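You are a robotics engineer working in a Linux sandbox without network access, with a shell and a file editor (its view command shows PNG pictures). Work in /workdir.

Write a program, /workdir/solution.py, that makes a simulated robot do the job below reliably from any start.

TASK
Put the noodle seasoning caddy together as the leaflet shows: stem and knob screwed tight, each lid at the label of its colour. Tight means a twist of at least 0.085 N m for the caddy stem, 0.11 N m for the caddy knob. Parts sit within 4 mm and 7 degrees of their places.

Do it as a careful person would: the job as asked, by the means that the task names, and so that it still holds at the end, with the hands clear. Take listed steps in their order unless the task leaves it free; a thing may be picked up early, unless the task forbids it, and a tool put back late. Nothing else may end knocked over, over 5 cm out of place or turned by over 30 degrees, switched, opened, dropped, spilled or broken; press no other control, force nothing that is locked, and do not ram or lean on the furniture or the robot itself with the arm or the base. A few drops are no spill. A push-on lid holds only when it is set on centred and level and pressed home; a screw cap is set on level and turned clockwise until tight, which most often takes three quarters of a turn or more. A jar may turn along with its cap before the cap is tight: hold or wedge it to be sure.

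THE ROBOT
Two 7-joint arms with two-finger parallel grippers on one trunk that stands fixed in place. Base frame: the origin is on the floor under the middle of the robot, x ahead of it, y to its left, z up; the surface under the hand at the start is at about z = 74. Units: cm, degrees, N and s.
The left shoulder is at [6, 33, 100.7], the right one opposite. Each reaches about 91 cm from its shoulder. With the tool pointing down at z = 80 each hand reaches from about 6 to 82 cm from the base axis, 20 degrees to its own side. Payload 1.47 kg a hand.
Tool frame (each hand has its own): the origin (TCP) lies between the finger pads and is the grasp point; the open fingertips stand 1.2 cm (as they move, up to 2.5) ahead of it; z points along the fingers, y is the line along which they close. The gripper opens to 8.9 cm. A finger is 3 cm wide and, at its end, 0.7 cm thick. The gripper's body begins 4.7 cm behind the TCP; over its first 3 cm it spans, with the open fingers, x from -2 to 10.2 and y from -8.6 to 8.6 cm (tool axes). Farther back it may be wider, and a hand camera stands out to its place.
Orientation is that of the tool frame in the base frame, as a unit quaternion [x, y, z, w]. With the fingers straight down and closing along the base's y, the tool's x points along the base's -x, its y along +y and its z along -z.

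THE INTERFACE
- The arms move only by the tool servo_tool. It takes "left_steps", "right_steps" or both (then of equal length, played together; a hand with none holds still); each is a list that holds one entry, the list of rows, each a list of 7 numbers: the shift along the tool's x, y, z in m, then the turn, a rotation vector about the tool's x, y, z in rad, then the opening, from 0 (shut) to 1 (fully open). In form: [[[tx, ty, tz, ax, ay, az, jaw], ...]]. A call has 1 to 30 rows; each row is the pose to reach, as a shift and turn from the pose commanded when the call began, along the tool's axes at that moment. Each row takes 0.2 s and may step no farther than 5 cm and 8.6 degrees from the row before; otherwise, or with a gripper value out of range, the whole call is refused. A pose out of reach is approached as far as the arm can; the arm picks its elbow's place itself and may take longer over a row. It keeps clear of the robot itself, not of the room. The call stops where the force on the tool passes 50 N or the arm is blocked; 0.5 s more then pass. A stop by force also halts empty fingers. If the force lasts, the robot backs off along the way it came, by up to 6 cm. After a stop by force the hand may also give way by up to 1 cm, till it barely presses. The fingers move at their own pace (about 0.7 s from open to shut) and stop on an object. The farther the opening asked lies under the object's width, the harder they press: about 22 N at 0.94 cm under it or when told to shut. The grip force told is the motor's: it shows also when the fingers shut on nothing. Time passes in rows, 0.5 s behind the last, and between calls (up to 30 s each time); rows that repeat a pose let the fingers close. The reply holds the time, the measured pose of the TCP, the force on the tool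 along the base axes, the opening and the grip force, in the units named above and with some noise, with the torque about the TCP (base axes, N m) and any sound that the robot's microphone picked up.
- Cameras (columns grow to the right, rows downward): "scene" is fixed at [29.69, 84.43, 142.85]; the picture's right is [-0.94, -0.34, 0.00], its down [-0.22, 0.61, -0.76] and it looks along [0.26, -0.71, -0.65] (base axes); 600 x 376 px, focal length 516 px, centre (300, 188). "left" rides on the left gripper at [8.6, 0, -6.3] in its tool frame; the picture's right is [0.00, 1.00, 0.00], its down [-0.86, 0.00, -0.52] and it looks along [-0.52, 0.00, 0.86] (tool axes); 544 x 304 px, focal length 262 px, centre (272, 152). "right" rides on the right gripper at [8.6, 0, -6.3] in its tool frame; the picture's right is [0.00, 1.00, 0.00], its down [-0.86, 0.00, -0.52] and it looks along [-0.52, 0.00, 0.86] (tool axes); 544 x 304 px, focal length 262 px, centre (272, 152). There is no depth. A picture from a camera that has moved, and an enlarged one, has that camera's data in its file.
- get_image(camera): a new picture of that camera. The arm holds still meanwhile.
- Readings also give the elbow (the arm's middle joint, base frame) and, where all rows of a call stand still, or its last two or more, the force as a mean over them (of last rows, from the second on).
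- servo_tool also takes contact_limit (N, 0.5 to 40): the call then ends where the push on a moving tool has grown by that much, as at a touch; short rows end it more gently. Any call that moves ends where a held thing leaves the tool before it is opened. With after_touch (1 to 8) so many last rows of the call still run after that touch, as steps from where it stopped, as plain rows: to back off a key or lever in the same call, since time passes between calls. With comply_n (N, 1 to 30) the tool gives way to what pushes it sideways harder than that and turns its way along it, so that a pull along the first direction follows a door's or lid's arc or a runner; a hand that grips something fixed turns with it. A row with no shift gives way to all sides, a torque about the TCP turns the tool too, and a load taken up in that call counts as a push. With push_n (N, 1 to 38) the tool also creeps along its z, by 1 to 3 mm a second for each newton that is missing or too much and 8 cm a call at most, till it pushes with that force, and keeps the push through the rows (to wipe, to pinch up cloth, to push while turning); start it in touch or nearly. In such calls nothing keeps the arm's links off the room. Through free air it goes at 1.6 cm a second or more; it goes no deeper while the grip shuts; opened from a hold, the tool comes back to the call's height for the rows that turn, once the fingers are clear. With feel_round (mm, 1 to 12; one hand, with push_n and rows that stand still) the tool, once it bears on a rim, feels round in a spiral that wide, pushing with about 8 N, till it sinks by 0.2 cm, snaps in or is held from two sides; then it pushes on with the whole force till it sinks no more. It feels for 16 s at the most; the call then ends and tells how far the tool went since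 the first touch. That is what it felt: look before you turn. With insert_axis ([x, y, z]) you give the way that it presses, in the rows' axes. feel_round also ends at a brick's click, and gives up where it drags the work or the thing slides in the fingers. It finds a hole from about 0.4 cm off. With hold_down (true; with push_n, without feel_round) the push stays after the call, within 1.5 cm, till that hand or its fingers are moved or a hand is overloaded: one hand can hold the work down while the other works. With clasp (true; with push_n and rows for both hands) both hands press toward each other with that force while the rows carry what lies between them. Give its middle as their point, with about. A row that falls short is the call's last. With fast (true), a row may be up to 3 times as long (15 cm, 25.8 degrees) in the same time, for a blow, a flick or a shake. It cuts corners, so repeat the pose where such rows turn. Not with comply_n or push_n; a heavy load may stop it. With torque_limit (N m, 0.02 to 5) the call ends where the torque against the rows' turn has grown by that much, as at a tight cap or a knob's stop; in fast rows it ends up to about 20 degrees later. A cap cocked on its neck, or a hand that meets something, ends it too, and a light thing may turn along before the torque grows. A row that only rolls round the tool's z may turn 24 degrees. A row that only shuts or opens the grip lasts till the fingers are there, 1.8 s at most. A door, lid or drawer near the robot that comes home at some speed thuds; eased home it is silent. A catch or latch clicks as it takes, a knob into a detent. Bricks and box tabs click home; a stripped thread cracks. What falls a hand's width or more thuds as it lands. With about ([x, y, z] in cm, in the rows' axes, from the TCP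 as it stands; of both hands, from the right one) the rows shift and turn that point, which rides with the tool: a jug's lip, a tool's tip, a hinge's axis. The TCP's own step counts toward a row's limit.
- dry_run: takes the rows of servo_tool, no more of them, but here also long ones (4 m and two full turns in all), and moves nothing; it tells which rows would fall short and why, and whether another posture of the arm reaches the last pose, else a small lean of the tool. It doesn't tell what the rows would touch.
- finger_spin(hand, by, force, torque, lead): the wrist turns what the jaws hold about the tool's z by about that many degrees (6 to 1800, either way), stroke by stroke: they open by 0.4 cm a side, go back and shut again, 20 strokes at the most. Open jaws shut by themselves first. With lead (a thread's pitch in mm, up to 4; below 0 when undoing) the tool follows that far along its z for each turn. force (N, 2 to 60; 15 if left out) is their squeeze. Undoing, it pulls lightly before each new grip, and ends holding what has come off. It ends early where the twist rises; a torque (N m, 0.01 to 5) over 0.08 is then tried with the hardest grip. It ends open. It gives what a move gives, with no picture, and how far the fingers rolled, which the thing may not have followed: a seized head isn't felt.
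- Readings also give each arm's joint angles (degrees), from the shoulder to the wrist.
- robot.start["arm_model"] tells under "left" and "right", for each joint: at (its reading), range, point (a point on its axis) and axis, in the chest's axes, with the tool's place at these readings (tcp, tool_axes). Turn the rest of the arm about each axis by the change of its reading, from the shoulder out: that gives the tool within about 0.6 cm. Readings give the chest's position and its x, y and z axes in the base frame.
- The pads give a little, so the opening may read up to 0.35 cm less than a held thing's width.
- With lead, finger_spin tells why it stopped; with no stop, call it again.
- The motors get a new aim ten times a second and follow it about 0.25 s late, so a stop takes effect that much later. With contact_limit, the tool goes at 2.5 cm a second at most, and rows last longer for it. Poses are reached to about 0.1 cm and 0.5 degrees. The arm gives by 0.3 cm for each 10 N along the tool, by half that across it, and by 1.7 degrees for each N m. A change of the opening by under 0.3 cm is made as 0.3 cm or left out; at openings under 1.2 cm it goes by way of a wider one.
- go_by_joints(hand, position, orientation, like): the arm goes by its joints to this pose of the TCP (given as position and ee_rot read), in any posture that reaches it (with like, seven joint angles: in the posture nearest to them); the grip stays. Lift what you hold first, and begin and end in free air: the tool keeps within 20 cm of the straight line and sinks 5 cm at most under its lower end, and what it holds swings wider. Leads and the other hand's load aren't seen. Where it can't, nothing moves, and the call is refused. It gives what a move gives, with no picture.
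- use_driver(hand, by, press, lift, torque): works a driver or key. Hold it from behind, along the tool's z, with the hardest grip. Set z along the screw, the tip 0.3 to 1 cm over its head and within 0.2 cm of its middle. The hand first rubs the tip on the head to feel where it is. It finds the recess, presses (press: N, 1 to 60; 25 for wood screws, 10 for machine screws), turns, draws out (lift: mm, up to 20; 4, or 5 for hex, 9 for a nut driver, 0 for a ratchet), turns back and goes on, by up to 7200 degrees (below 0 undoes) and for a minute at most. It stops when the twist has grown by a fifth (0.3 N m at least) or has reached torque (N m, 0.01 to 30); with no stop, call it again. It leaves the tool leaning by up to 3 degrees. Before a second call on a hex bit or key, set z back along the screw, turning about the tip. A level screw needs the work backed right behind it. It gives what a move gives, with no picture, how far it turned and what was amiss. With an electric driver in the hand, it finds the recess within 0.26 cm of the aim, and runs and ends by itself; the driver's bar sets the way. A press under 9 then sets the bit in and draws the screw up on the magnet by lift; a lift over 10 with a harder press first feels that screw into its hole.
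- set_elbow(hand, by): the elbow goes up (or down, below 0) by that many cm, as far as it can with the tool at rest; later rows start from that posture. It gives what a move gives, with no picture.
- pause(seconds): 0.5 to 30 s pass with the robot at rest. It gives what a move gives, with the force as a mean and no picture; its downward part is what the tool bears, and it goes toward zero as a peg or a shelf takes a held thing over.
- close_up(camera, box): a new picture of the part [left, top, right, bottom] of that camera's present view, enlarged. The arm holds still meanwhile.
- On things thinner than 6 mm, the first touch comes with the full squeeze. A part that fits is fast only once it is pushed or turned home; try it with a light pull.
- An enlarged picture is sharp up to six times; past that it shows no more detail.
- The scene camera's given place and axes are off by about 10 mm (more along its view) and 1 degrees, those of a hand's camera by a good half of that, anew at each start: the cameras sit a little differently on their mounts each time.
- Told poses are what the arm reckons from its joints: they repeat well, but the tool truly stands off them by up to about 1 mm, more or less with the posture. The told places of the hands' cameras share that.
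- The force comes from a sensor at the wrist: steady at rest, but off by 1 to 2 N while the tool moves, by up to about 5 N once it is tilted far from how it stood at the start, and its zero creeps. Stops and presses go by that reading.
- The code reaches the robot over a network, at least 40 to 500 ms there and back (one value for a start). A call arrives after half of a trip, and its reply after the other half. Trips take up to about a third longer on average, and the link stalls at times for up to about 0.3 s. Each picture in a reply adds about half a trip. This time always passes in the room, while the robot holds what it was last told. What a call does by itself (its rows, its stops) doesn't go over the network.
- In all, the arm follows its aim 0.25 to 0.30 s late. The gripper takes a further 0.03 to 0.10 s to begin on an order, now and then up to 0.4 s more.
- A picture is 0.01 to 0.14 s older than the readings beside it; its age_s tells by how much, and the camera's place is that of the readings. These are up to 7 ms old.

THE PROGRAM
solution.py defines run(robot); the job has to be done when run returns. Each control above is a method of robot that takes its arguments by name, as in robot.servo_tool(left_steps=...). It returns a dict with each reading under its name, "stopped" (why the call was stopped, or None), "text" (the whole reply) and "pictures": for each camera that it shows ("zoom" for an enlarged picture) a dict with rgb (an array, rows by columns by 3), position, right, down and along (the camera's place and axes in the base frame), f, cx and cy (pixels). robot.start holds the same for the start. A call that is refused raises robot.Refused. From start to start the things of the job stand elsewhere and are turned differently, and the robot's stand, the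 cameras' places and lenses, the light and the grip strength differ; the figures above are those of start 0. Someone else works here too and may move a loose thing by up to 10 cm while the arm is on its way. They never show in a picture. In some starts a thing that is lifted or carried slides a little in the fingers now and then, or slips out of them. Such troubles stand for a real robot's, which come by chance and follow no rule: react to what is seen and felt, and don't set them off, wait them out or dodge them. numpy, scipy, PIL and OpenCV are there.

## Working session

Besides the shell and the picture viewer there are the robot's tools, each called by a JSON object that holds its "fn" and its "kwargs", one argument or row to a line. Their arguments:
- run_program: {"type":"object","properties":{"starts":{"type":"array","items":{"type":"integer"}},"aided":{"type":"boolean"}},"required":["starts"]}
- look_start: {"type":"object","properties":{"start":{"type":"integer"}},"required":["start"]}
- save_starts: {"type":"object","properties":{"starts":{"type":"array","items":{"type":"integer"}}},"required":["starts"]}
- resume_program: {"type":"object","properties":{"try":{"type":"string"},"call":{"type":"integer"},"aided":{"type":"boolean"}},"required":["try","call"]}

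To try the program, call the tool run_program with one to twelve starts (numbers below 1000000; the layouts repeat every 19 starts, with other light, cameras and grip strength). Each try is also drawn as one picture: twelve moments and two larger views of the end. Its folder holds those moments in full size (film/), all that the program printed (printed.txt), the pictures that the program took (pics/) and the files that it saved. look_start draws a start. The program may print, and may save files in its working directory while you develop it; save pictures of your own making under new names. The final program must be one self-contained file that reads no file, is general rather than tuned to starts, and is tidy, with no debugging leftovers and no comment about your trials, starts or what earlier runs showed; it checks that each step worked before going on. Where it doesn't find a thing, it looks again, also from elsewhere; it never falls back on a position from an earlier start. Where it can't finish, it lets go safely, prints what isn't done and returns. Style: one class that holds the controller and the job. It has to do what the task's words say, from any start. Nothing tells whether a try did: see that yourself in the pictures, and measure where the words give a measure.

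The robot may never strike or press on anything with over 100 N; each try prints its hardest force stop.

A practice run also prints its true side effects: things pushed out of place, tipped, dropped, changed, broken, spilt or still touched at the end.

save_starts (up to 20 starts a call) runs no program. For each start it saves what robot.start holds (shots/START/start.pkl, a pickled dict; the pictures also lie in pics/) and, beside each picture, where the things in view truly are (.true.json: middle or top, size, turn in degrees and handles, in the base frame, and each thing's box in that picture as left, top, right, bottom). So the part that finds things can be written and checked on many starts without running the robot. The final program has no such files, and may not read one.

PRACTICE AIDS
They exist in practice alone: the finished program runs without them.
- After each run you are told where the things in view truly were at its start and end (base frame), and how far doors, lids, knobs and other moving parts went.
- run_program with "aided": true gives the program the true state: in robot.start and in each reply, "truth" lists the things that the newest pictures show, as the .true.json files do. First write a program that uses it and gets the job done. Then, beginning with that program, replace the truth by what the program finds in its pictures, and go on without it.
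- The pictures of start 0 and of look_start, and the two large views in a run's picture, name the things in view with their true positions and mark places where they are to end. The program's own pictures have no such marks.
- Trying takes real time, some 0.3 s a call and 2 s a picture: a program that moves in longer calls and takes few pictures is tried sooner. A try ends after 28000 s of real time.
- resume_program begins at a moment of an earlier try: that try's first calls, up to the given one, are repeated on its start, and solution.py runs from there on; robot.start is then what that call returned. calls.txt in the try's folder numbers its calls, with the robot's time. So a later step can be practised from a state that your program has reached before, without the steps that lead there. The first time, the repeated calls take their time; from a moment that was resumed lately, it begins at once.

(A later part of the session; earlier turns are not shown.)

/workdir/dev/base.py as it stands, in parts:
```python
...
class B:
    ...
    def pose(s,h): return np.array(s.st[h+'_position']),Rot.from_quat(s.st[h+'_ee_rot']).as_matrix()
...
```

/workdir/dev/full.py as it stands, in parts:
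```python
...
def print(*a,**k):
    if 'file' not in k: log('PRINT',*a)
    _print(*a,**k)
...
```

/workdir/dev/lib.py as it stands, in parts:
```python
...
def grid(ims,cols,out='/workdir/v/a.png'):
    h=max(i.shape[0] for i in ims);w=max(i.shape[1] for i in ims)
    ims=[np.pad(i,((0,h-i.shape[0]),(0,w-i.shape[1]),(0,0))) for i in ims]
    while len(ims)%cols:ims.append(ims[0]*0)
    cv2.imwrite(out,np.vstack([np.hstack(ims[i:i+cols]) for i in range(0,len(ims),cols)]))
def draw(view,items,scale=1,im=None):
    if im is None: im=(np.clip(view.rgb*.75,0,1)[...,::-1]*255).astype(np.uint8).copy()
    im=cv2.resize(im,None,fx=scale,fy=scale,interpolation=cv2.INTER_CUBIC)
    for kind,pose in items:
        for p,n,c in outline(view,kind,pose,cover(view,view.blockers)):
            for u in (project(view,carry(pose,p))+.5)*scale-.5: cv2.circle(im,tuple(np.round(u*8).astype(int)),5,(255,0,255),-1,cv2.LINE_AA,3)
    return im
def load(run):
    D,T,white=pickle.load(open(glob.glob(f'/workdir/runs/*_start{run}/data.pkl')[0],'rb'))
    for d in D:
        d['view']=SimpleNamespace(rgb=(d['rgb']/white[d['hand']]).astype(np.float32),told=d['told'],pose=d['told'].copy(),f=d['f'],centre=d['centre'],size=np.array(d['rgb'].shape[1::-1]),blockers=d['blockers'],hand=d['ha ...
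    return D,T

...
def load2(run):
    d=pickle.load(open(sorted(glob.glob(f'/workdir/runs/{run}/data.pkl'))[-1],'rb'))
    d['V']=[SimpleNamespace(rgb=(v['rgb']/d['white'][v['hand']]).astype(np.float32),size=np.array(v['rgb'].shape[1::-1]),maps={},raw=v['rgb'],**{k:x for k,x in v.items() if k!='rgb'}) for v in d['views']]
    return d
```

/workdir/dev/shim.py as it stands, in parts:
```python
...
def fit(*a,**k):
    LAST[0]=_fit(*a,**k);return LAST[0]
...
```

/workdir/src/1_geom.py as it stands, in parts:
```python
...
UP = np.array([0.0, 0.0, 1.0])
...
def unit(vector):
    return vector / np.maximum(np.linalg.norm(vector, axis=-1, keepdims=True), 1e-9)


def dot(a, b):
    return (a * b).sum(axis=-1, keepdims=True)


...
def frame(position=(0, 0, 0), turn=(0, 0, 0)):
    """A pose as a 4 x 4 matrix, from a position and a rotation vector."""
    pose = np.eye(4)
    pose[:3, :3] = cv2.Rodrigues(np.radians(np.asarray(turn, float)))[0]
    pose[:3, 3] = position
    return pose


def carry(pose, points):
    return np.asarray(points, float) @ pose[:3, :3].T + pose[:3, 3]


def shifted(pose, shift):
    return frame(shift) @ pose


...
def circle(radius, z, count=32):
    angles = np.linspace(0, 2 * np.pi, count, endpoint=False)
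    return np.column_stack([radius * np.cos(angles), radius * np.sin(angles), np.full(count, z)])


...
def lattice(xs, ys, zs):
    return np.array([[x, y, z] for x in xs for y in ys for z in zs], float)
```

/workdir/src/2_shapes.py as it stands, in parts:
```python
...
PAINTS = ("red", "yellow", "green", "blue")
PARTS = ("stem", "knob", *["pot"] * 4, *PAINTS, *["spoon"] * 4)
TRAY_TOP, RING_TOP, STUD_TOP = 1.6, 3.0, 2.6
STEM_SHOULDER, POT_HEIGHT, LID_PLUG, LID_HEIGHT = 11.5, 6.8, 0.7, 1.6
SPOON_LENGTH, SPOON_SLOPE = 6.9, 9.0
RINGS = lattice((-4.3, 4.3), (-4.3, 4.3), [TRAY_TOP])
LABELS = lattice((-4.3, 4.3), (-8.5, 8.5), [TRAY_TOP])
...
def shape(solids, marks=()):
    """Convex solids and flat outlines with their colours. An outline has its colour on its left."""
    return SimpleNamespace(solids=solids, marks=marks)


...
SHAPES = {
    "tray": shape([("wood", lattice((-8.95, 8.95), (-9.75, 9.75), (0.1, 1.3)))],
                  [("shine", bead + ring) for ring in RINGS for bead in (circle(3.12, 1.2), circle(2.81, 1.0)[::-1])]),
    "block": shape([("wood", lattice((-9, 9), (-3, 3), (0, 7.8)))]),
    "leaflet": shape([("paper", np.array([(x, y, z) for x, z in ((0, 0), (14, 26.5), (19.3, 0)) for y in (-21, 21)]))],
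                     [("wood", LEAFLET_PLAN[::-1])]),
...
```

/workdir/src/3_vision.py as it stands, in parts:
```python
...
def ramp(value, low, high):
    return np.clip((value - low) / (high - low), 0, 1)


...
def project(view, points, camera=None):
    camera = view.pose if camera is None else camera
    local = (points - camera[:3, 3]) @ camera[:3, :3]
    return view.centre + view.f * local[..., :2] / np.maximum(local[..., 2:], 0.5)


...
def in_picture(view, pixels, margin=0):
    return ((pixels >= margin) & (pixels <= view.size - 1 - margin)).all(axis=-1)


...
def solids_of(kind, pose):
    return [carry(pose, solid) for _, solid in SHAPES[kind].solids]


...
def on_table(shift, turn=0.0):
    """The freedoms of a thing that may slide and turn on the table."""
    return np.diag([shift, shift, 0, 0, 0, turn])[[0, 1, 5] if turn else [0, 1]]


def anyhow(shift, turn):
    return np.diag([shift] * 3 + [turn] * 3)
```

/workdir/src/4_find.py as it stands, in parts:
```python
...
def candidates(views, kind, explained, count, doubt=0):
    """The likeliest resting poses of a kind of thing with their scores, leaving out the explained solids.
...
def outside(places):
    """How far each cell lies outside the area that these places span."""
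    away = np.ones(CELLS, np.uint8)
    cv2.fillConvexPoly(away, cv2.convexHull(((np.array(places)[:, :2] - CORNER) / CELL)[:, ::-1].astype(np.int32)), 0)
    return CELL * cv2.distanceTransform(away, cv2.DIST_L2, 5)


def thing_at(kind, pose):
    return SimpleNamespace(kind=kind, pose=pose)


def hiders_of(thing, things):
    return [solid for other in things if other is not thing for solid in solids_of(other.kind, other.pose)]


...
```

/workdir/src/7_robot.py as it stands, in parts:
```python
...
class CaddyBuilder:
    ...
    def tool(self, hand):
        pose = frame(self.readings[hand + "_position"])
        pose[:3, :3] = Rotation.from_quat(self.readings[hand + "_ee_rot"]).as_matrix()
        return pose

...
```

View /workdir/runs/014_start2/film.png

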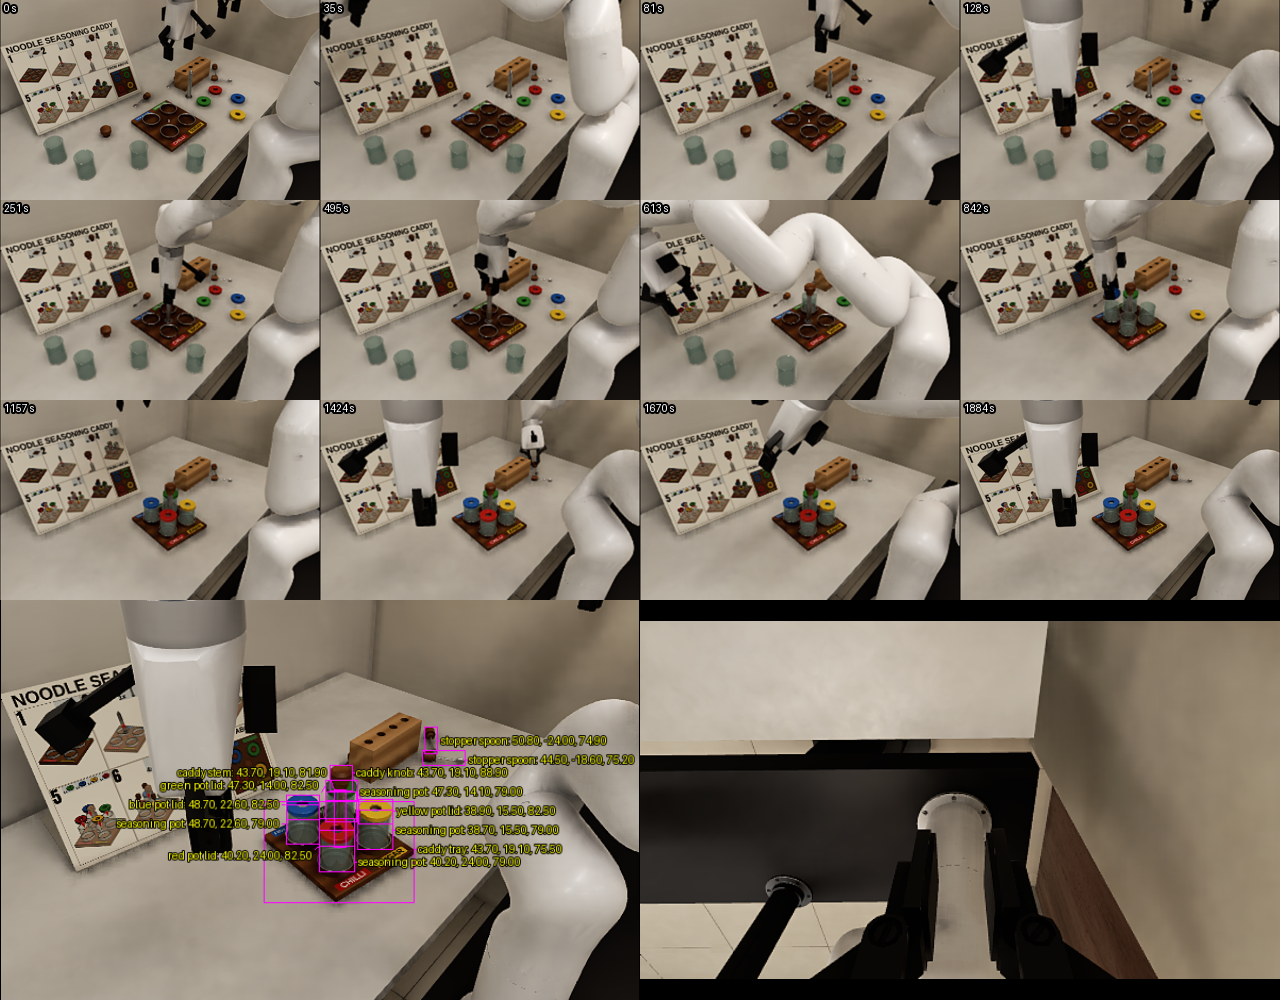

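```bash
cd /workdir && cat runs/014_start0/log.txt | grep -v "set_elbow\|changed by as much" | cut -c1-230 | head -60; echo; cat runs/014_start7/log.txt | grep -v "set_elbow\|changed by as much" | cut -c1-250 | head -9
```

```text
[36] recognise [0, 7] missing [] tray(53,24) leaflet(81,28) block(70,-11) red(58,-10) yellow(46,5) green(56,6) blue(47,-19) pot(64,41) pot(54,43) pot(72,51) pot(42,41) knob(72,34) stem(68,7) spoon(74,10) spoon(45,-5) spoon(77,-11)
[71] mount left [ 0.43 -0.1   0.26] [-0.1  -0.2   1.34]
[114] mount right [-0.38 -0.15  0.92] [-0.42 -0.9   0.48]
[114] recognise [0, 7] missing [] tray(53,24) leaflet(80,28) block(69,-11) red(58,-9) yellow(45,5) green(55,6) blue(46,-19) pot(73,50) pot(55,43) pot(64,41) pot(42,41) knob(72,34) stem(68,7) spoon(74,11) spoon(76,-10) spoon(70,20)
[114] PLAN stem [68.22  7.4 ] left SEAT [52.77 23.8 ] worth 1.00 w 1.6 open 3.8 z 85.1 yaw -20 lean [0. 0.] call 54
[134]   refit stem [23] True 0.86 [68.33  7.33 74.  ] axis [0. 0. 1.] err [ 0.03  0.03 -0.05]
[145]   call servo_tool stopped in row 2 (left hand): the held thing left the tool; the commanded pose is now the measured one []
[145] PRINT Setback: the stem has left the fingers
[182] recognise [24, 31] missing [] tray(53,24) leaflet(80,28) block(69,-11) red(58,-9) yellow(45,5) green(55,6) blue(46,-19) pot(73,50) pot(55,43) pot(64,41) pot(42,41) knob(72,34) stem(69,8) spoon(74,11) spoon(76,-10) spoon(70,2
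[182] PLAN stem [68.59  7.92] left SEAT [52.76 23.8 ] worth 1.00 w 1.6 open 3.8 z 85.1 yaw -20 lean [0. 0.] call 90
[196]   refit stem [33] True 0.84 [68.68  7.88 74.  ] axis [0. 0. 1.] err [ 0.08 -0.02 -0.05]
[212]   refit tray [34] True 0.96 [52.79 23.73 74.  ] axis [0. 0. 1.] err [-0.01  0.03  0.  ]
[212]   load 35 0.83 d [-0.2  0.   0.1] tilt 1.2 w 1.57 err [-0.05 -0.08 -0.11]
[217]   down True [52.75 23.7  76.04] [-0.1, -0.1, -0.2]
[219]   press (5,) {} [52.76 23.69 76.04] [-1.9, 0.2, 3.7]
[299]   spin 1080.0 [52.79 23.72 86.83]
[343]   call finger_spin the twist at the wrist rose to the torque asked for []
[343]   spin 458.0 [52.67 23.67 86.66]
[349]   twist 0.16 [52.68 23.67 86.66]
[350] PLAN knob [71.52 33.62] left SEAT [52.79 23.73] worth 1.00 w 3.6 open 5.8 z 77.5 yaw 0 lean [0. 0.] call 117
[356]   refit knob [37] True 0.78 [71.61 33.59 74.  ] axis [0. 0. 1.] err [ 0.01 -0.01  0.  ]
[368] PRINT Setback: the fingers missed the knob
[405] recognise [38, 45] missing [] tray(53,24) leaflet(80,28) block(69,-11) red(58,-9) yellow(45,5) green(55,6) blue(46,-19) pot(73,50) pot(55,43) pot(64,41) pot(42,41) knob(71,40) spoon(74,11) spoon(76,-10) spoon(70,20) spoon(44
[405] PLAN knob [70.64 39.88] left SEAT [52.63 23.78] worth 1.00 w 3.6 open 5.8 z 77.5 yaw 10 lean [0. 0.] call 150
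[417]   refit knob [47] True 0.71 [70.75 39.89 74.  ] axis [0. 0. 1.] err [0.05 0.09 0.  ]
[431]   refit tray [48] True 0.96 [52.63 23.74 74.  ] axis [0. 0. 1.] err [-0.07  0.04  0.  ]
[431]   load 49 0.98 d [-0.08  0.05  0.22] tilt 1.5 w 3.6 err [-0.02 -0.07 -0.19]
[431]   refit stem [50] True 0.71 [52.63 23.78 75.6 ] axis [0. 0. 1.] err [-0.07  0.08 -0.05]
[438]   down True [52.65 23.69 87.57] [0.2, -0.5, 0.1]
[440]   press (5,) {} [52.65 23.7  87.56] [-1.4, -1.7, 5.1]
[514]   spin 920.0 [52.66 23.75 90.91]
[576]   spin 900.0 [52.54 23.75 90.65]
[600]   call finger_spin the twist at the wrist rose to the torque asked for []
[600]   spin 85.0 [52.58 23.73 90.61]
[608]   twist 0.24 [52.63 23.71 90.62]
[610] PLAN pot [54.67 43.13] left SEAT [57.85 20.62] worth 0.79 w 5.4 open 7.6 z 80.1 yaw 20 lean [-24.  -9.] call 181
[618]   refit pot [52] True 0.55 [54.82 43.17 74.  ] axis [0. 0. 1.] err [0.12 0.07 0.  ]
[628]   call servo_tool stopped in row 5 (left hand): the held thing left the tool; the commanded pose is now the measured one []
[628] PRINT Setback: the pot has left the fingers
[663] recognise [53, 60] missing [] tray(53,24) leaflet(80,28) block(69,-11) red(58,-9) yellow(45,5) green(55,6) blue(46,-19) pot(73,50) pot(60,39) pot(64,41) pot(42,41) spoon(73,11) spoon(70,20) spoon(44,-4) spoon(76,-10)
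[663] PLAN pot [42.35 40.89] left SEAT [57.42 20.16] worth 0.79 w 5.4 open 7.6 z 80.1 yaw 10 lean [-26.  -5.] call 213
[674]   refit pot [62] True 0.60 [42.51 40.87 74.  ] axis [0. 0. 1.] err [0.11 0.07 0.  ]
[692]   refit tray [63] True 0.90 [52.54 23.76 74.  ] axis [0. 0. 1.] err [-0.06  0.06  0.  ]
[692]   load 64 0.80 d [-0.24  0.03  0.19] tilt 0.4 w 5.35 err [-0.2   0.01 -0.13]
[699]   down True [57.45 20.15 75.5 ] [-0.4, 0.5, 0.4]
[701]   press (9,) {} [57.46 20.17 75.5 ] [3.2, -0.3, 8.9]
[704] PLAN pot [72.5  50.08] left SEAT [56.16 28.64] worth 0.78 w 5.4 open 7.6 z 80.1 yaw -80 lean [-5. 26.] call 230
[714]   refit pot [66] True 0.71 [72.61 49.92 74.  ] axis [0. 0. 1.] err [ 0.01 -0.18  0.  ]
[738]   refit tray [67] True 0.87 [52.56 23.7  74.  ] axis [0. 0. 1.] err [-0.04 -0.    0.  ]
[738]   load 68 0.85 d [-0.26 -0.04  0.22] tilt 0.6 w 5.39 err [-0.1  -0.06 -0.09]
[745]   down True [56.17 28.6  76.61] [-0.4, 0.2, 0.5]
[764]   press (8,) {'feel_round': 3} [56.37 28.86 75.52] [-6.1, -1.0, 9.7]
[766]   press (9,) {} [56.43 28.81 75.5 ] [-6.6, 0.1, 12.6]
[770] PLAN pot [59.5  38.67] left SEAT [48.94 18.81] worth 0.70 w 5.4 open 7.6 z 81.9 yaw 20 lean [-15.  -5.] call 254
[774] PRINT Setback: the pot has been moved
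[810] recognise [70, 77] missing [] tray(53,24) leaflet(80,28) block(69,-11) red(58,-9) yellow(45,5) green(55,6) blue(46,-19) pot(59,39) pot(64,41) spoon(73,11) spoon(70,20) spoon(76,-10) spoon(44,-4)
[810] PLAN pot [59.49 38.86] left SEAT [48.63 19.54] worth 0.65 w 5.4 open 7.6 z 81.9 yaw 20 lean [-15.  -5.] call 280
[821] PRINT Setback: the pot has been moved
[858] recognise [79, 86] missing [] tray(53,24) leaflet(80,28) block(69,-11) red(58,-9) yellow(45,5) green(55,6) blue(46,-19) pot(59,39) pot(64,41) spoon(73,11) spoon(70,20) spoon(76,-10) spoon(44,-4)
[858] PLAN pot [59.46 38.92] left SEAT [48.65 19.56] worth 0.65 w 5.4 open 7.6 z 81.9 yaw 20 lean [-15.  -5.] call 306

[33] recognise [0, 7] missing [] tray(49,10) leaflet(75,10) block(61,-21) red(45,-13) yellow(32,-9) green(50,-5) blue(41,-24) pot(34,22) pot(33,6) pot(47,28) pot(47,39) knob(61,37) stem(76,3) spoon(65,15) spoon(28,-15) spoon(62,1) spoon(51,-11)
[68] mount left [-0.13 -0.34  0.06] [-0.06 -0.41 -0.12]
[107] mount right [-0.48  0.61 -0.11] [-0.39 -0.59  0.89]
[107] recognise [0, 7] missing [] tray(48,10) leaflet(74,10) block(59,-20) red(44,-12) yellow(31,-9) green(49,-5) blue(40,-23) pot(32,6) pot(33,23) pot(46,28) pot(47,40) knob(61,38) stem(76,3) spoon(66,15) spoon(60,1) spoon(27,-14) spoon(50,-11)
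[107] PLAN stem [76.2   3.17] right SHIFT [69. -6.] worth 0.59 w 1.6 open 3.8 z 85.6 yaw 10 lean [26.  5.] call 55
[121]   refit stem [23] False 0.00 [76.2   3.17 74.  ] axis [0. 0. 1.] err [19.6  10.37 -0.05]
[121] PRINT Setback: the stem isn't where it was
[153] recognise [24, 31] missing [] tray(48,10) leaflet(74,10) block(59,-20) red(44,-12) yellow(31,-9) green(49,-5) blue(40,-23) pot(33,23) pot(32,6) pot(46,28) pot(47,40) knob(61,38) stem(76,7) spoon(66,15) spoon(60,1) spoon(27,-14) spoon(50,-11)
[153] PLAN stem [75.8   7.17] left SHIFT [66. -3.] worth 0.57 w 1.6 open 3.8 z 85.6 yaw 10 lean [26.  5.] call 80
```

```bash
cd /workdir && cat runs/014_start4/log.txt | grep -v "set_elbow\|changed by as much\|recognise\|refit tray.*True" | cut -c1-170 | head -100
```

```text
[60] mount left [0.1  0.52 0.73] [0.7  0.33 0.12]
[95] mount right [0.54 0.28 0.03] [ 0.37 -0.45  0.03]
[95] PLAN stem [64.06  1.26] right SEAT [48.69 18.95] worth 1.00 w 1.6 open 3.8 z 85.1 yaw 30 lean [0. 0.] call 55
[108]   refit stem [23] True 0.95 [64.1   1.03 74.  ] axis [0. 0. 1.] err [-0.   -0.07 -0.05]
[121]   load 25 0.79 d [ 0.18  0.16 -0.51] tilt 2.1 w 1.55 err [-0.17  0.33  0.5 ]
[126]   down True [48.82 18.81 76.62] [-0.3, 0.0, 0.2]
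[143]   press (8,) {'feel_round': 3} [48.96 18.96 76.1 ] [-1.9, -3.4, 7.2]
[145]   press (5,) {} [48.91 18.95 76.11] [-2.0, -3.5, 4.7]
[224]   spin 1080.0 [49.04 19.23 86.98]
[266]   call finger_spin the twist at the wrist rose to the torque asked for []
[266]   spin 468.0 [49.1  19.18 86.8 ]
[277]   twist 0.17 [49.14 19.19 86.55]
[279] PLAN knob [70.9  23.69] left SEAT [48.8  18.88] worth 1.00 w 3.6 open 5.8 z 77.5 yaw -40 lean [0. 0.] call 92
[292]   refit knob [27] True 0.47 [71.01 23.55 74.  ] axis [0. 0. 1.] err [0.11 0.05 0.  ]
[305]   load 29 1.00 d [-0.19  0.06  0.26] tilt 1.5 w 3.56 err [-0.   -0.18 -0.32]
[305]   refit stem [30] True 0.52 [49.05 19.25 75.6 ] axis [0. 0. 1.] err [ 0.05  0.05 -0.05]
[310]   down True [49.02 19.21 87.72] [0.4, -0.3, 0.2]
[312]   press (5,) {} [49.02 19.2  87.69] [-0.3, -1.8, 4.3]
[384]   spin 910.0 [49.1  19.17 90.9 ]
[446]   spin 900.0 [49.1  19.14 90.71]
[470]   call finger_spin the twist at the wrist rose to the torque asked for []
[470]   spin 108.0 [49.12 19.16 90.71]
[478]   twist 0.24 [49.14 19.14 90.7 ]
[479] PLAN pot [60.33 50.73] left SEAT [52.69 14.34] worth 0.79 w 5.4 open 7.6 z 80.1 yaw 20 lean [-24.  -9.] call 127
[485]   refit pot [32] True 0.42 [60.41 50.73 74.  ] axis [0. 0. 1.] err [0.21 0.03 0.  ]
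[500]   load 34 0.36 d [ 0.13 -0.14  0.99] tilt 2.5 w 5.28 err [-0.41  0.25 -0.11]
[505]   down True [52.42 14.19 77.59] [-0.1, -0.5, 0.6]
[509]   call servo_tool stopped in row 5 (left hand): it sank and bears again, or is held from two sides; the commanded pose is now the measured one []
[509]   press (8,) {'feel_round': 3} [52.27 14.34 76.31] [-0.4, -0.5, 1.0]
[510]   press (9,) {} [52.25 14.34 76.28] [-1.0, -0.9, 9.2]
[519]   load 36 0.47 d [0.64 0.12 0.18] tilt 2.5 w 5.28 err [-0.3   0.06 -0.  ]
[525]   down True [52.32 14.2  75.92] [0.3, -1.1, 1.1]
[542]   press (8,) {'feel_round': 3} [52.38 14.14 75.61] [-5.1, 1.0, 8.6]
[544]   press (9,) {} [52.39 14.13 75.6 ] [-5.3, 1.3, 13.0]
[547] PLAN pot [56.06 36.99] left SEAT [54.05 22.57] worth 0.79 w 5.4 open 7.6 z 80.1 yaw 20 lean [-24.  -9.] call 159
[554]   refit pot [38] True 0.50 [56.33 36.89 74.  ] axis [0. 0. 1.] err [ 0.33 -0.01  0.  ]
[570]   load 40 0.43 d [-0.37  0.03  0.39] tilt 0.9 w 5.35 err [-0.18 -0.08 -0.2 ]
[575]   down True [54.4  22.32 76.48] [0.2, -0.6, -0.7]
[593]   press (8,) {'feel_round': 3} [54.73 22.67 75.38] [-1.8, 2.3, 8.8]
[594]   press (9,) {} [54.75 22.63 75.37] [-1.0, 1.8, 10.0]
[598] PLAN pot [43.95 34.87] left SEAT [44.32 15.56] worth 0.72 w 5.4 open 7.6 z 80.1 yaw 0 lean [-26.   0.] call 182
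[604]   refit pot [42] True 0.43 [44.1  34.53 74.  ] axis [0. 0. 1.] err [ 0.1  -0.07  0.  ]
[626]   load 44 0.70 d [-0.25  0.08  0.37] tilt 0.7 w 5.41 err [ 0.19  0.23 -0.24]
[632]   down True [44.48 16.52 75.4 ] [0.2, 0.7, 1.9]
[634]   press (9,) {} [44.58 16.48 75.39] [-1.2, 1.0, 7.4]
[637] PLAN pot [66.77 35.25] left SEAT [46.43 24.77] worth 0.63 w 5.4 open 7.6 z 80.1 yaw 50 lean [-17. -20.] call 205
[652]   refit pot [46] True 0.49 [66.93 35.18 74.  ] axis [0. 0. 1.] err [0.13 0.08 0.  ]
[670]   load 48 0.51 d [-0.22  0.07  0.46] tilt 1.3 w 5.31 err [ 0.11 -0.12 -0.24]
[677]   down True [46.41 24.66 75.39] [0.7, -0.4, 0.6]
[678]   press (9,) {} [46.55 24.63 75.41] [-1.4, 1.1, 6.5]
[681] PLAN blue [ 43.65 -10.84] left SEAT [54.77 22.74] worth 1.00 w 5.5 open 7.7 z 76.8 yaw -40 lean [0. 0.] call 229
[693]   refit blue [50] True 0.57 [ 43.74 -11.11  74.  ] axis [0. 0. 1.] err [ 0.04 -0.01  0.  ]
[708]   load 52 0.90 d [-0.17 -0.01  0.22] tilt 0.4 w 5.48 err [-0.14  0.02 -0.26]
[714]   down True [54.75 22.81 81.49] [0.0, -0.2, 1.4]
[716]   press (9,) {} [54.82 22.82 81.47] [-2.5, 1.1, 9.5]
[719] PLAN green [ 52.3  -10.73] left SEAT [52.78 14.43] worth 1.00 w 5.5 open 7.7 z 76.8 yaw -50 lean [0. 0.] call 250
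[727]   refit green [54] True 0.59 [ 52.37 -10.98  74.  ] axis [0. 0. 1.] err [ 0.07 -0.08  0.  ]
[743]   load 56 0.90 d [-0.22 -0.02  0.2 ] tilt 0.2 w 5.41 err [-0.1   0.12 -0.19]
[749]   down True [52.77 14.44 81.48] [0.1, 0.2, 1.1]
[751]   press (9,) {} [52.85 14.44 81.44] [-2.2, 0.6, 8.6]
[754] PLAN yellow [43.85 -0.59] left SEAT [44.41 16.43] worth 0.88 w 5.5 open 7.7 z 77.0 yaw -40 lean [-6.  5.] call 273
[757]   refit yellow [58] True 0.55 [43.9  -0.82 74.  ] axis [0. 0. 1.] err [ 0.   -0.02  0.  ]
[773]   load 60 0.78 d [-0.18  0.07  0.25] tilt 0.3 w 5.31 err [ 0.06  0.07 -0.19]
[779]   down True [44.41 16.39 81.47] [0.5, 0.2, 1.3]
[781]   press (9,) {} [44.47 16.36 81.46] [-2.0, 0.9, 8.7]
[783] PLAN red [ 54.54 -19.37] left SEAT [46.38 24.84] worth 0.86 w 5.5 open 7.7 z 77.0 yaw -40 lean [ 6. -5.] call 292
[789]   refit red [62] True 0.58 [ 54.67 -19.53  74.  ] axis [0. 0. 1.] err [0.07 0.07 0.  ]
[806]   load 64 0.71 d [-0.13 -0.07  0.21] tilt 0.6 w 5.48 err [ 0.    0.11 -0.25]
[810]   down True [46.36 24.75 81.43] [0.3, 0.7, 0.8]
[812]   press (9,) {} [46.42 24.75 81.45] [-1.9, 1.9, 8.3]
[825]   refit spoon [65, 66] True 0.74 [60.97 10.35 75.24] axis [-0.64  0.75  0.18] err [ 0.04  0.02 -0.1 ]
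[841]   refit spoon [67, 68] True 0.76 [ 36.99 -18.5   75.24] axis [-0.97  0.2   0.13] err [0.06 0.11 0.01]
[858]   refit spoon [69, 70] True 0.76 [67.24 12.11 75.24] axis [-0.89 -0.42  0.16] err [ 0.02  0.05 -0.06]
[873]   refit spoon [71, 72] True 0.47 [ 36.25 -13.06  75.24] axis [ 0.99 -0.07  0.15] err [0.13 0.12 0.07]
[873] PLAN spoon [67.24 12.11] left SEAT [52.73 14.43] worth 0.86 w 2.5 open 4.3 z 77.5 yaw 23 lean [26. 20.] call 344
[887]   refit spoon [74] True 0.78 [67.27 12.07 75.24] axis [-0.89 -0.43  0.16] err [ 0.04  0.02 -0.06]
[902]   refit tray [75] False 0.00 [49.54 19.61 74.  ] axis [0. 0. 1.] err [0.04 0.01 0.  ]
[902] PRINT Setback: the tray isn't where it was
[911]   load 76 0.91 d [-0.29  0.07  0.2 ] tilt 2.6 w 2.48 err [-0.   -0.02 -0.2 ]
[915]   down False [67.32 12.09 74.99] [-1.0, 1.1, 3.5]
[1017]   refit spoon [101, 102] True 0.66 [67.11 12.3  75.24] axis [-0.92 -0.4   0.04] err [ 0.05  0.08 -0.06]
[1017] PLAN spoon [ 36.99 -18.5 ] left SEAT [52.73 14.43] worth 0.61 w 2.5 open 3.4 z 77.5 yaw -14 lean [42. -2.] call 438
[1024]   refit spoon [104] True 0.72 [ 36.95 -18.55  75.24] axis [-0.97  0.2   0.13] err [0.03 0.06 0.01]
[1037]   load 106 0.91 d [ 0.03 -0.03  0.28] tilt 0.9 w 2.48 err [-0.13  0.11 -0.18]
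[1037]   refit green [107] True 0.99 [52.96 14.2  81.7 ] axis [0. 0. 1.] err [ 0.06 -0.1   0.  ]
[1048]   down False [52.93 14.06 84.12] [-0.5, -0.7, 1.4]
[1051] PLAN spoon [ 36.25 -13.06] left SEAT [54.68 22.75] worth 0.76 w 2.5 open 4.3 z 77.2 yaw 176 lean [-40.   3.] call 457
[1060]   refit spoon [109] True 0.78 [ 36.22 -13.14  75.24] axis [ 0.99 -0.06  0.15] err [0.1  0.01 0.07]
[1080]   load 111 0.76 d [0.05 0.01 0.68] tilt 1.0 w 2.44 err [-0.18  0.08 -0.21]
[1080]   refit blue [112] True 0.91 [55.02 22.74 81.7 ] axis [0. 0. 1.] err [ 0.12 -0.06  0.  ]
[1091]   down False [54.63 22.81 84.05] [-0.1, -0.5, 0.3]
[1094] PLAN spoon [67.11 12.3 ] left SHIFT [72.  6.] worth 0.78 w 2.5 open 4.3 z 77.3 yaw 25 lean [-9.  7.] call 480
[1099]   refit spoon [114] True 0.78 [67.22 12.21 75.24] axis [-0.91 -0.41  0.04] err [ 0.15  0.03 -0.06]
[1113]   load 115 0.71 d [-0.13  0.2   0.21] tilt 2.1 w 2.48 err [ 0.02  0.1  -0.25]
[1117]   down False [72.06  5.94 75.06] [-0.1, 0.6, 2.6]
[1130]   refit spoon [116, 117] True 0.71 [72.13  5.82 75.24] axis [0.   0.98 0.18] err [ 0.03  0.01 -0.1 ]
[1130] PLAN spoon [72.13  5.82] left SEAT [44.5  16.27] worth 0.98 w 2.5 open 4.3 z 77.3 yaw -90 lean [ -0. -39.] call 502
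[1141]   refit spoon [119] True 0.71 [72.16  5.8  75.24] axis [0.01 0.98 0.18] err [ 0.03 -0.01 -0.1 ]
[1156]   refit tray [120] False 0.00 [49.66 19.49 74.  ] axis [0. 0. 1.] err [ 0.16 -0.11  0.  ]
[1156] PRINT Setback: the tray isn't where it was
```

View /workdir/runs/014_start0/film.png

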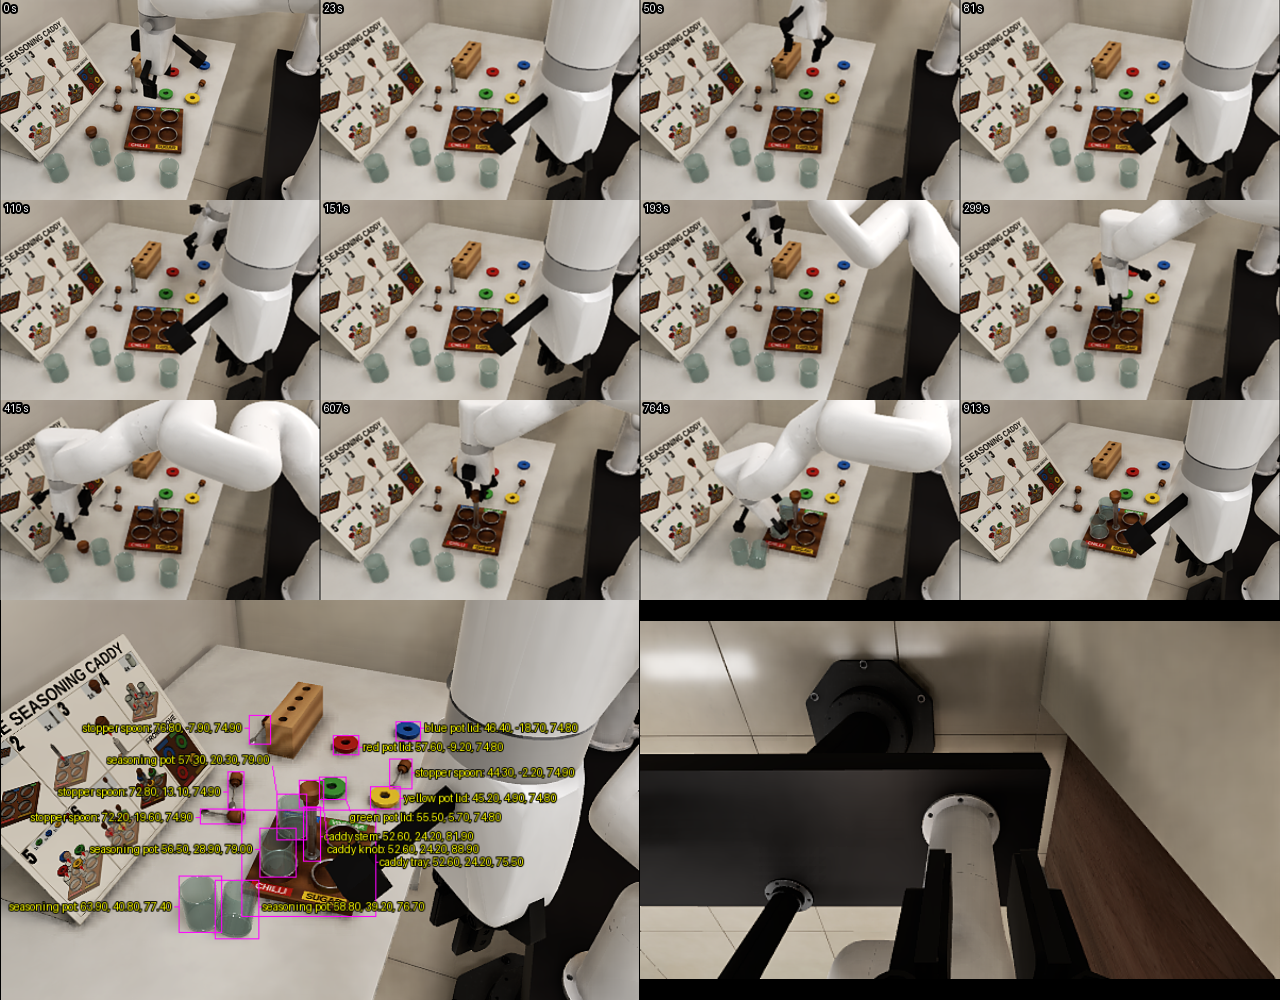

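```bash
cd /workdir && sed -n 56,66p runs/014_start0/calls.txt; sed -n 184,192p runs/014_start0/calls.txt; cat > dev/sv.py <<'E'
import sys;sys.path.insert(0,'dev')
from lib import *
d=load2(sys.argv[1]);ims=[]
for a in sys.argv[3:]:
    v=d['V'][int(a)];items=list(v.things)+([(v.load[0],v.tool@v.load[1])] if v.load else [])
    items=[(k,p) for k,p in items if in_picture(v,project(v,p[:3,3]),-100) and (p[:3,3]-v.pose[:3,3])@v.pose[:3,2]>3]
    im=draw(v,items if sys.argv[2]=='1' else [],im=v.raw[...,::-1].copy());im=cv2.resize(im,(544,304),interpolation=cv2.INTER_AREA)
    cv2.putText(im,a,(4,16),0,.5,(0,0,255),1);ims.append(im)
grid(ims,min(len(ims),2 if len(ims)<5 else 3))
E
python dev/sv.py 014_start0 1 52 58 59 60 64 69 && python -c "
import pickle;d=pickle.load(open('runs/014_start0/data.pkl','rb'));print(d['views'][52]['rgb'].shape,d['views'][51]['rgb'].shape);print([t for t in d['truth'] if 'seasoning' in t['name']][-3:])"
```

```text
56 125.4 s go_by_joints
57 127.3 s servo_tool
58 132.4 s servo_tool
59 133.9 s servo_tool
60 134.3 s get_image
61 134.8 s close_up
62 136.5 s servo_tool
63 137.6 s servo_tool
64 141.7 s servo_tool
65 143.4 s servo_tool
66 144.9 s servo_tool
184 617.8 s get_image
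185 618.3 s close_up
186 620.0 s servo_tool
187 624.1 s servo_tool
188 626.4 s servo_tool
189 628.4 s servo_tool
190 629.9 s servo_tool
191 631.6 s servo_tool
192 634.0 s go_by_joints
(304, 544, 3) (304, 544, 3)
[{'name': 'seasoning pot', 'centre': [56.5, 29.0, 79.0], 'size': [5.4, 5.4, 6.8], 'yaw': 51.0, 'tilt': 0, 'foot_top_z': [75.6, 82.4]}, {'name': 'seasoning pot', 'centre': [57.3, 20.3, 79.0], 'size': [5.4, 5.4, 6.8], 'yaw': 113.0, 'tilt': 0, 'foot_top_z': [75.6, 82.4]}, {'name': 'seasoning pot', 'centre': [56.5, 28.9, 79.0], 'size': [5.4, 5.4, 6.8], 'yaw': 52.0, 'tilt': 0, 'foot_top_z': [75.6, 82.4]}]
```

View /workdir/v/a.png

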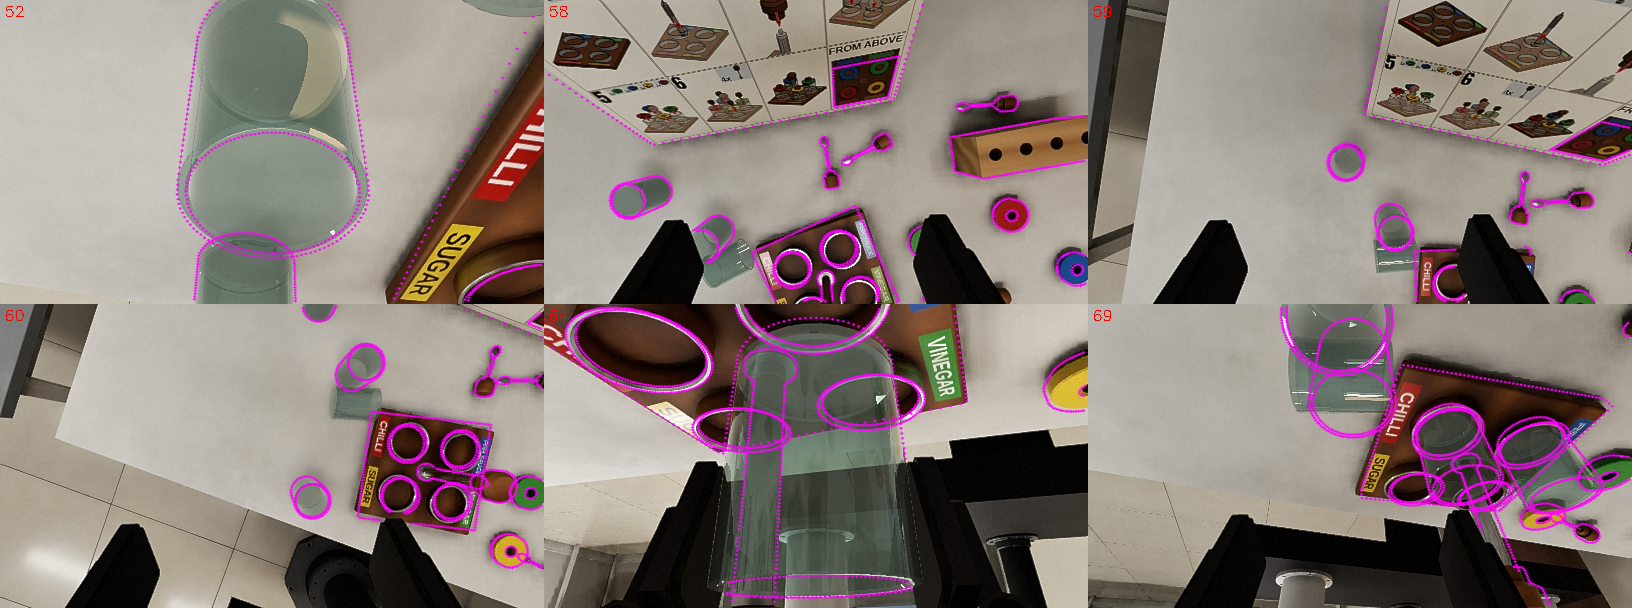

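```bash
cd /workdir && cat > dev/t8.py <<'E'
import sys;sys.path.insert(0,'dev')
from lib import *
# residuals of tray feature groups with free scale, after fitting the pose freely on rings only / box only
full=SHAPES['tray']
def variant(hx=8.95,hy=9.75,z0=.1,z1=1.3,ro=3.12,zo=1.2,ri=2.81,zi=1.0,s=4.3,box=True,rings=True):
    R=lattice((-s,s),(-s,s),[TRAY_TOP])
    return shape([("wood", lattice((-hx,hx),(-hy,hy),(z0,z1)))],[("shine", bead+r) for r in R for bead in (circle(ro,zo),circle(ri,zi)[::-1])])
for run,hand in (('014_start2','left'),('014_start4','left'),('014_start0','left'),('014_start7','left')):
    d=load2(run);V=d['V'];tr=[t for t in d['truth'] if 'tray' in t['name']][0]
    print(run,tr)
    # depth error of close views of lids
    for i,v in enumerate(V):
        if v.zoom and i>22 and not v.load:
            for k,p in v.things:
                if k in PAINTS+('knob','pot') and p[2,3]<74.1 and np.linalg.norm(project(v,p[:3,3]+UP*(3 if k=='pot' else 1))-v.size/2)<70:
                    r=fit([v],k,p,on_table(.3));r=fit([v],k,r.pose,np.diag([.3,.3,.3,0,0,0])[:3]);r=fit([v],k,r.pose,np.diag([.3,.3,.3,0,0,0])[:3])
                    print('  ',i,v.hand,k,'dz',round(r.pose[2,3]-74,2),'dist',np.linalg.norm(p[:3,3]-v.pose[:3,3]).round(),round(r.support,2))
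E
python dev/t8.py
```

```text
014_start2 {'name': 'caddy tray', 'centre': [43.4, 19.4, 75.5], 'size': [18.0, 19.6, 3.0], 'yaw': -94.0, 'tilt': 0, 'foot_top_z': [74.0, 77.0]}
   27 left knob dz -0.34 dist 20.0 1.0
   32 left pot dz -0.26 dist 20.0 0.7
   42 left pot dz -0.22 dist 20.0 0.75
   46 left pot dz -0.28 dist 20.0 0.71
   50 left pot dz -0.27 dist 20.0 0.71
   54 left pot dz -0.23 dist 20.0 0.68
   58 left green dz -0.25 dist 19.0 0.91
   62 left blue dz -0.28 dist 19.0 0.95
   66 right red dz -0.0 dist 21.0 0.99
   70 left yellow dz -0.24 dist 19.0 0.99
014_start4 {'name': 'caddy tray', 'centre': [48.7, 18.6, 75.5], 'size': [18.0, 19.6, 3.0], 'yaw': -92.0, 'tilt': 0, 'foot_top_z': [74.0, 77.0]}
   27 left knob dz -0.31 dist 20.0 0.95
   32 left pot dz -0.19 dist 20.0 0.64
   38 left pot dz -0.23 dist 20.0 0.64
   42 left pot dz -0.2 dist 20.0 0.62
   46 left pot dz -0.23 dist 20.0 0.62
   50 left blue dz -0.27 dist 19.0 0.83
   54 left green dz -0.23 dist 19.0 0.82
   58 left yellow dz -0.25 dist 19.0 0.98
   62 left red dz -0.25 dist 20.0 0.89
014_start0 {'name': 'caddy tray', 'centre': [52.8, 23.7, 75.5], 'size': [18.0, 19.6, 3.0], 'yaw': -166.0, 'tilt': 0, 'foot_top_z': [74.0, 77.0]}
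   37 left knob dz -0.19 dist 20.0 1.0
   47 left knob dz -0.19 dist 20.0 1.0
   52 left pot dz -0.16 dist 20.0 0.7
   62 left pot dz -0.15 dist 20.0 0.73
   66 left pot dz -0.1 dist 20.0 0.7
014_start7 {'name': 'caddy tray', 'centre': [48.0, 10.0, 75.5], 'size': [18.0, 19.6, 3.0], 'yaw': -90.0, 'tilt': 0, 'foot_top_z': [74.0, 77.0]}
```

```bash
cd /workdir && cat > dev/t8.py <<'E'
import sys;sys.path.insert(0,'dev')
from lib import *
for run in ('014_start2','014_start4','014_start0'):
    d=load2(run);V=d['V'];M=[];poses=[]
    m0=d['mount']['left']
    for i,v in enumerate(V):
        if v.hand!='left':continue
        v.pose=v.told@m0
        if 8<=i<=14:
            if i==8:poses.append([p for k,p in V[23].things if k=='tray'][0])
            hid=[s for k,p in V[23].things if k!='tray' for s in solids_of(k,p)]
            r=fit([v],'tray',poses[0],anyhow(.3,1),hid);M+=[('tray',0,*m) for m in r.matches]
        elif v.zoom and i>22 and not v.load:
            for k,p in v.things:
                if k in PAINTS+('knob',) and p[2,3]<74.1 and np.linalg.norm(project(v,p[:3,3]+UP)-v.size/2)<70:
                    r=fit([v],k,p,on_table(.3));r=fit([v],k,r.pose,np.diag([.3,.3,.3,0,0,0])[:3]);poses.append(r.pose.copy());poses[-1][2,3]=74;M+=[(k,len(poses)-1,*m) for m in r.matches]
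    def warp(p,q):
        p=p.copy();ring=p[:,2]>2;c=np.sign(p[:,:2])*4.3;outer=p[:,2]>2.7
        rr=unit(p[:,:2]-c)
        p[ring,:2]+=(np.sign(c)*q[0]+rr*np.where(outer,q[1],q[2])[:,None])[ring];p[ring,2]+=np.where(outer,q[3],q[4])[ring]
        b=~ring;p[b,:2]*=1+q[5:7]/[8.95,9.75];p[b,2]+=np.where(p[b,2]>.7,q[7],q[8]);return p
    def res(x):
        m=m0@frame(x[:3],x[3:6]);q=x[6:15];mv=x[15:].reshape(-1,3)
        out=[q*1.5,mv.ravel()*.3,x[:6]*.3]
        for k,j,v,pts,n,seen in M:
            P=shifted(poses[j],(*mv[j,:2],0))@frame(turn=mv[j,2]*UP*(k=='tray'))
            out.append(dot(project(v,carry(P,warp(pts,q) if k=='tray' else pts),v.told@m)-seen,n)[:,0])
        return np.concatenate(out)
    r=least_squares(res,np.zeros(15+3*len(poses)),loss='cauchy',f_scale=.5)
    print(run,'dmount',r.x[:6],'spacing,ro,ri,zo,zi,hx,hy,ztop,zbot',r.x[6:15].round(3),np.percentile(abs(r.fun),[50,90]))
E
python dev/t8.py
```

```text
014_start2 dmount [-0.01  0.04 -0.3  -0.02  0.02 -0.07] spacing,ro,ri,zo,zi,hx,hy,ztop,zbot [ 0.04  0.02  0.04 -0.04 -0.09  0.11  0.13 -0.15  1.12] [0.29 0.85]
014_start4 dmount [-0.    0.05 -0.27  0.01  0.01 -0.01] spacing,ro,ri,zo,zi,hx,hy,ztop,zbot [ 0.03  0.04  0.02 -0.02 -0.05  0.08  0.1  -0.14  0.8 ] [0.3  0.91]
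014_start0 dmount [ 0.01  0.04 -0.19  0.01 -0.01 -0.  ] spacing,ro,ri,zo,zi,hx,hy,ztop,zbot [ 0.03  0.    0.04  0.03 -0.03  0.09  0.09 -0.07  0.81] [0.27 0.8 ]
```

```bash
cd /workdir && python - <<'E'
p='src/2_shapes.py';s=open(p).read()
s=s.replace('RINGS = lattice((-4.3, 4.3), (-4.3, 4.3), [TRAY_TOP])','RINGS = lattice((-4.33, 4.33), (-4.33, 4.33), [TRAY_TOP])')
s=s.replace('lattice((-8.95, 8.95), (-9.75, 9.75), (0.1, 1.3))','lattice((-9.03, 9.03), (-9.84, 9.84), (0.8, 1.2))')
s=s.replace('(circle(3.12, 1.2), circle(2.81, 1.0)[::-1])','(circle(3.14, 1.2), circle(2.84, 0.95)[::-1])')
s=s.replace('TRAY_TOP, RING_TOP, STUD_TOP = 1.6, 3.0, 2.6\nSTEM_SHOULDER, POT_HEIGHT, LID_PLUG, LID_HEIGHT = 11.5,','TRAY_TOP, STEM_SHOULDER, POT_HEIGHT, LID_PLUG, LID_HEIGHT = 1.6, 11.5,')
open(p,'w').write(s)
E
grep -n "RING_TOP\|STUD_TOP" src/*.py; python dev/t8.py; cat > dev/t9.py <<'E'
import sys;sys.path.insert(0,'dev')
from lib import *
d=load2('014_start7');V=d['V'][:8]
for v in V:v.pose=v.told@d['mount'][v.hand]
T=[thing_at(*t) for t in d['V'][23].things if t[0] not in('stem','spoon')]
ex=hiders_of(None,T)
for sc,p in candidates(V,'stem',ex,6,0.6*ramp(outside(np.vstack(ex)),8,30)):
    print(round(sc,2),p[:2,3],round(fit(V,'stem',p,on_table(.4),ex).support,2))
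grid([draw(v,[('stem',frame((56.6,-7.2,74)))],im=v.raw[...,::-1].copy()) for v in (V[0],V[2],V[3],V[4])],2)
E
python dev/t9.py
```

```text
014_start2 dmount [-0.01  0.04 -0.3  -0.02  0.02 -0.05] spacing,ro,ri,zo,zi,hx,hy,ztop,zbot [ 0.01 -0.    0.01 -0.04 -0.05  0.02  0.03 -0.02 -0.  ] [0.29 0.88]
014_start4 dmount [ 0.    0.05 -0.27  0.02  0.01 -0.01] spacing,ro,ri,zo,zi,hx,hy,ztop,zbot [ 0.    0.02 -0.01 -0.02 -0.   -0.01  0.01 -0.04  0.  ] [0.31 0.89]
014_start0 dmount [ 0.01  0.03 -0.19  0.01 -0.   -0.02] spacing,ro,ri,zo,zi,hx,hy,ztop,zbot [-0.   -0.02  0.01  0.03  0.01 -0.   -0.    0.05  0.  ] [0.27 0.81]
0.4 [74.1  6.9] 0.69
0.4 [74.4  3. ] 0.77
0.38 [ 43.2 -23.7] 0.2
0.36 [73.8  9.3] 0.76
0.35 [74.4  5.1] 0.0
0.34 [ 27.  -17.7] 0.51
```

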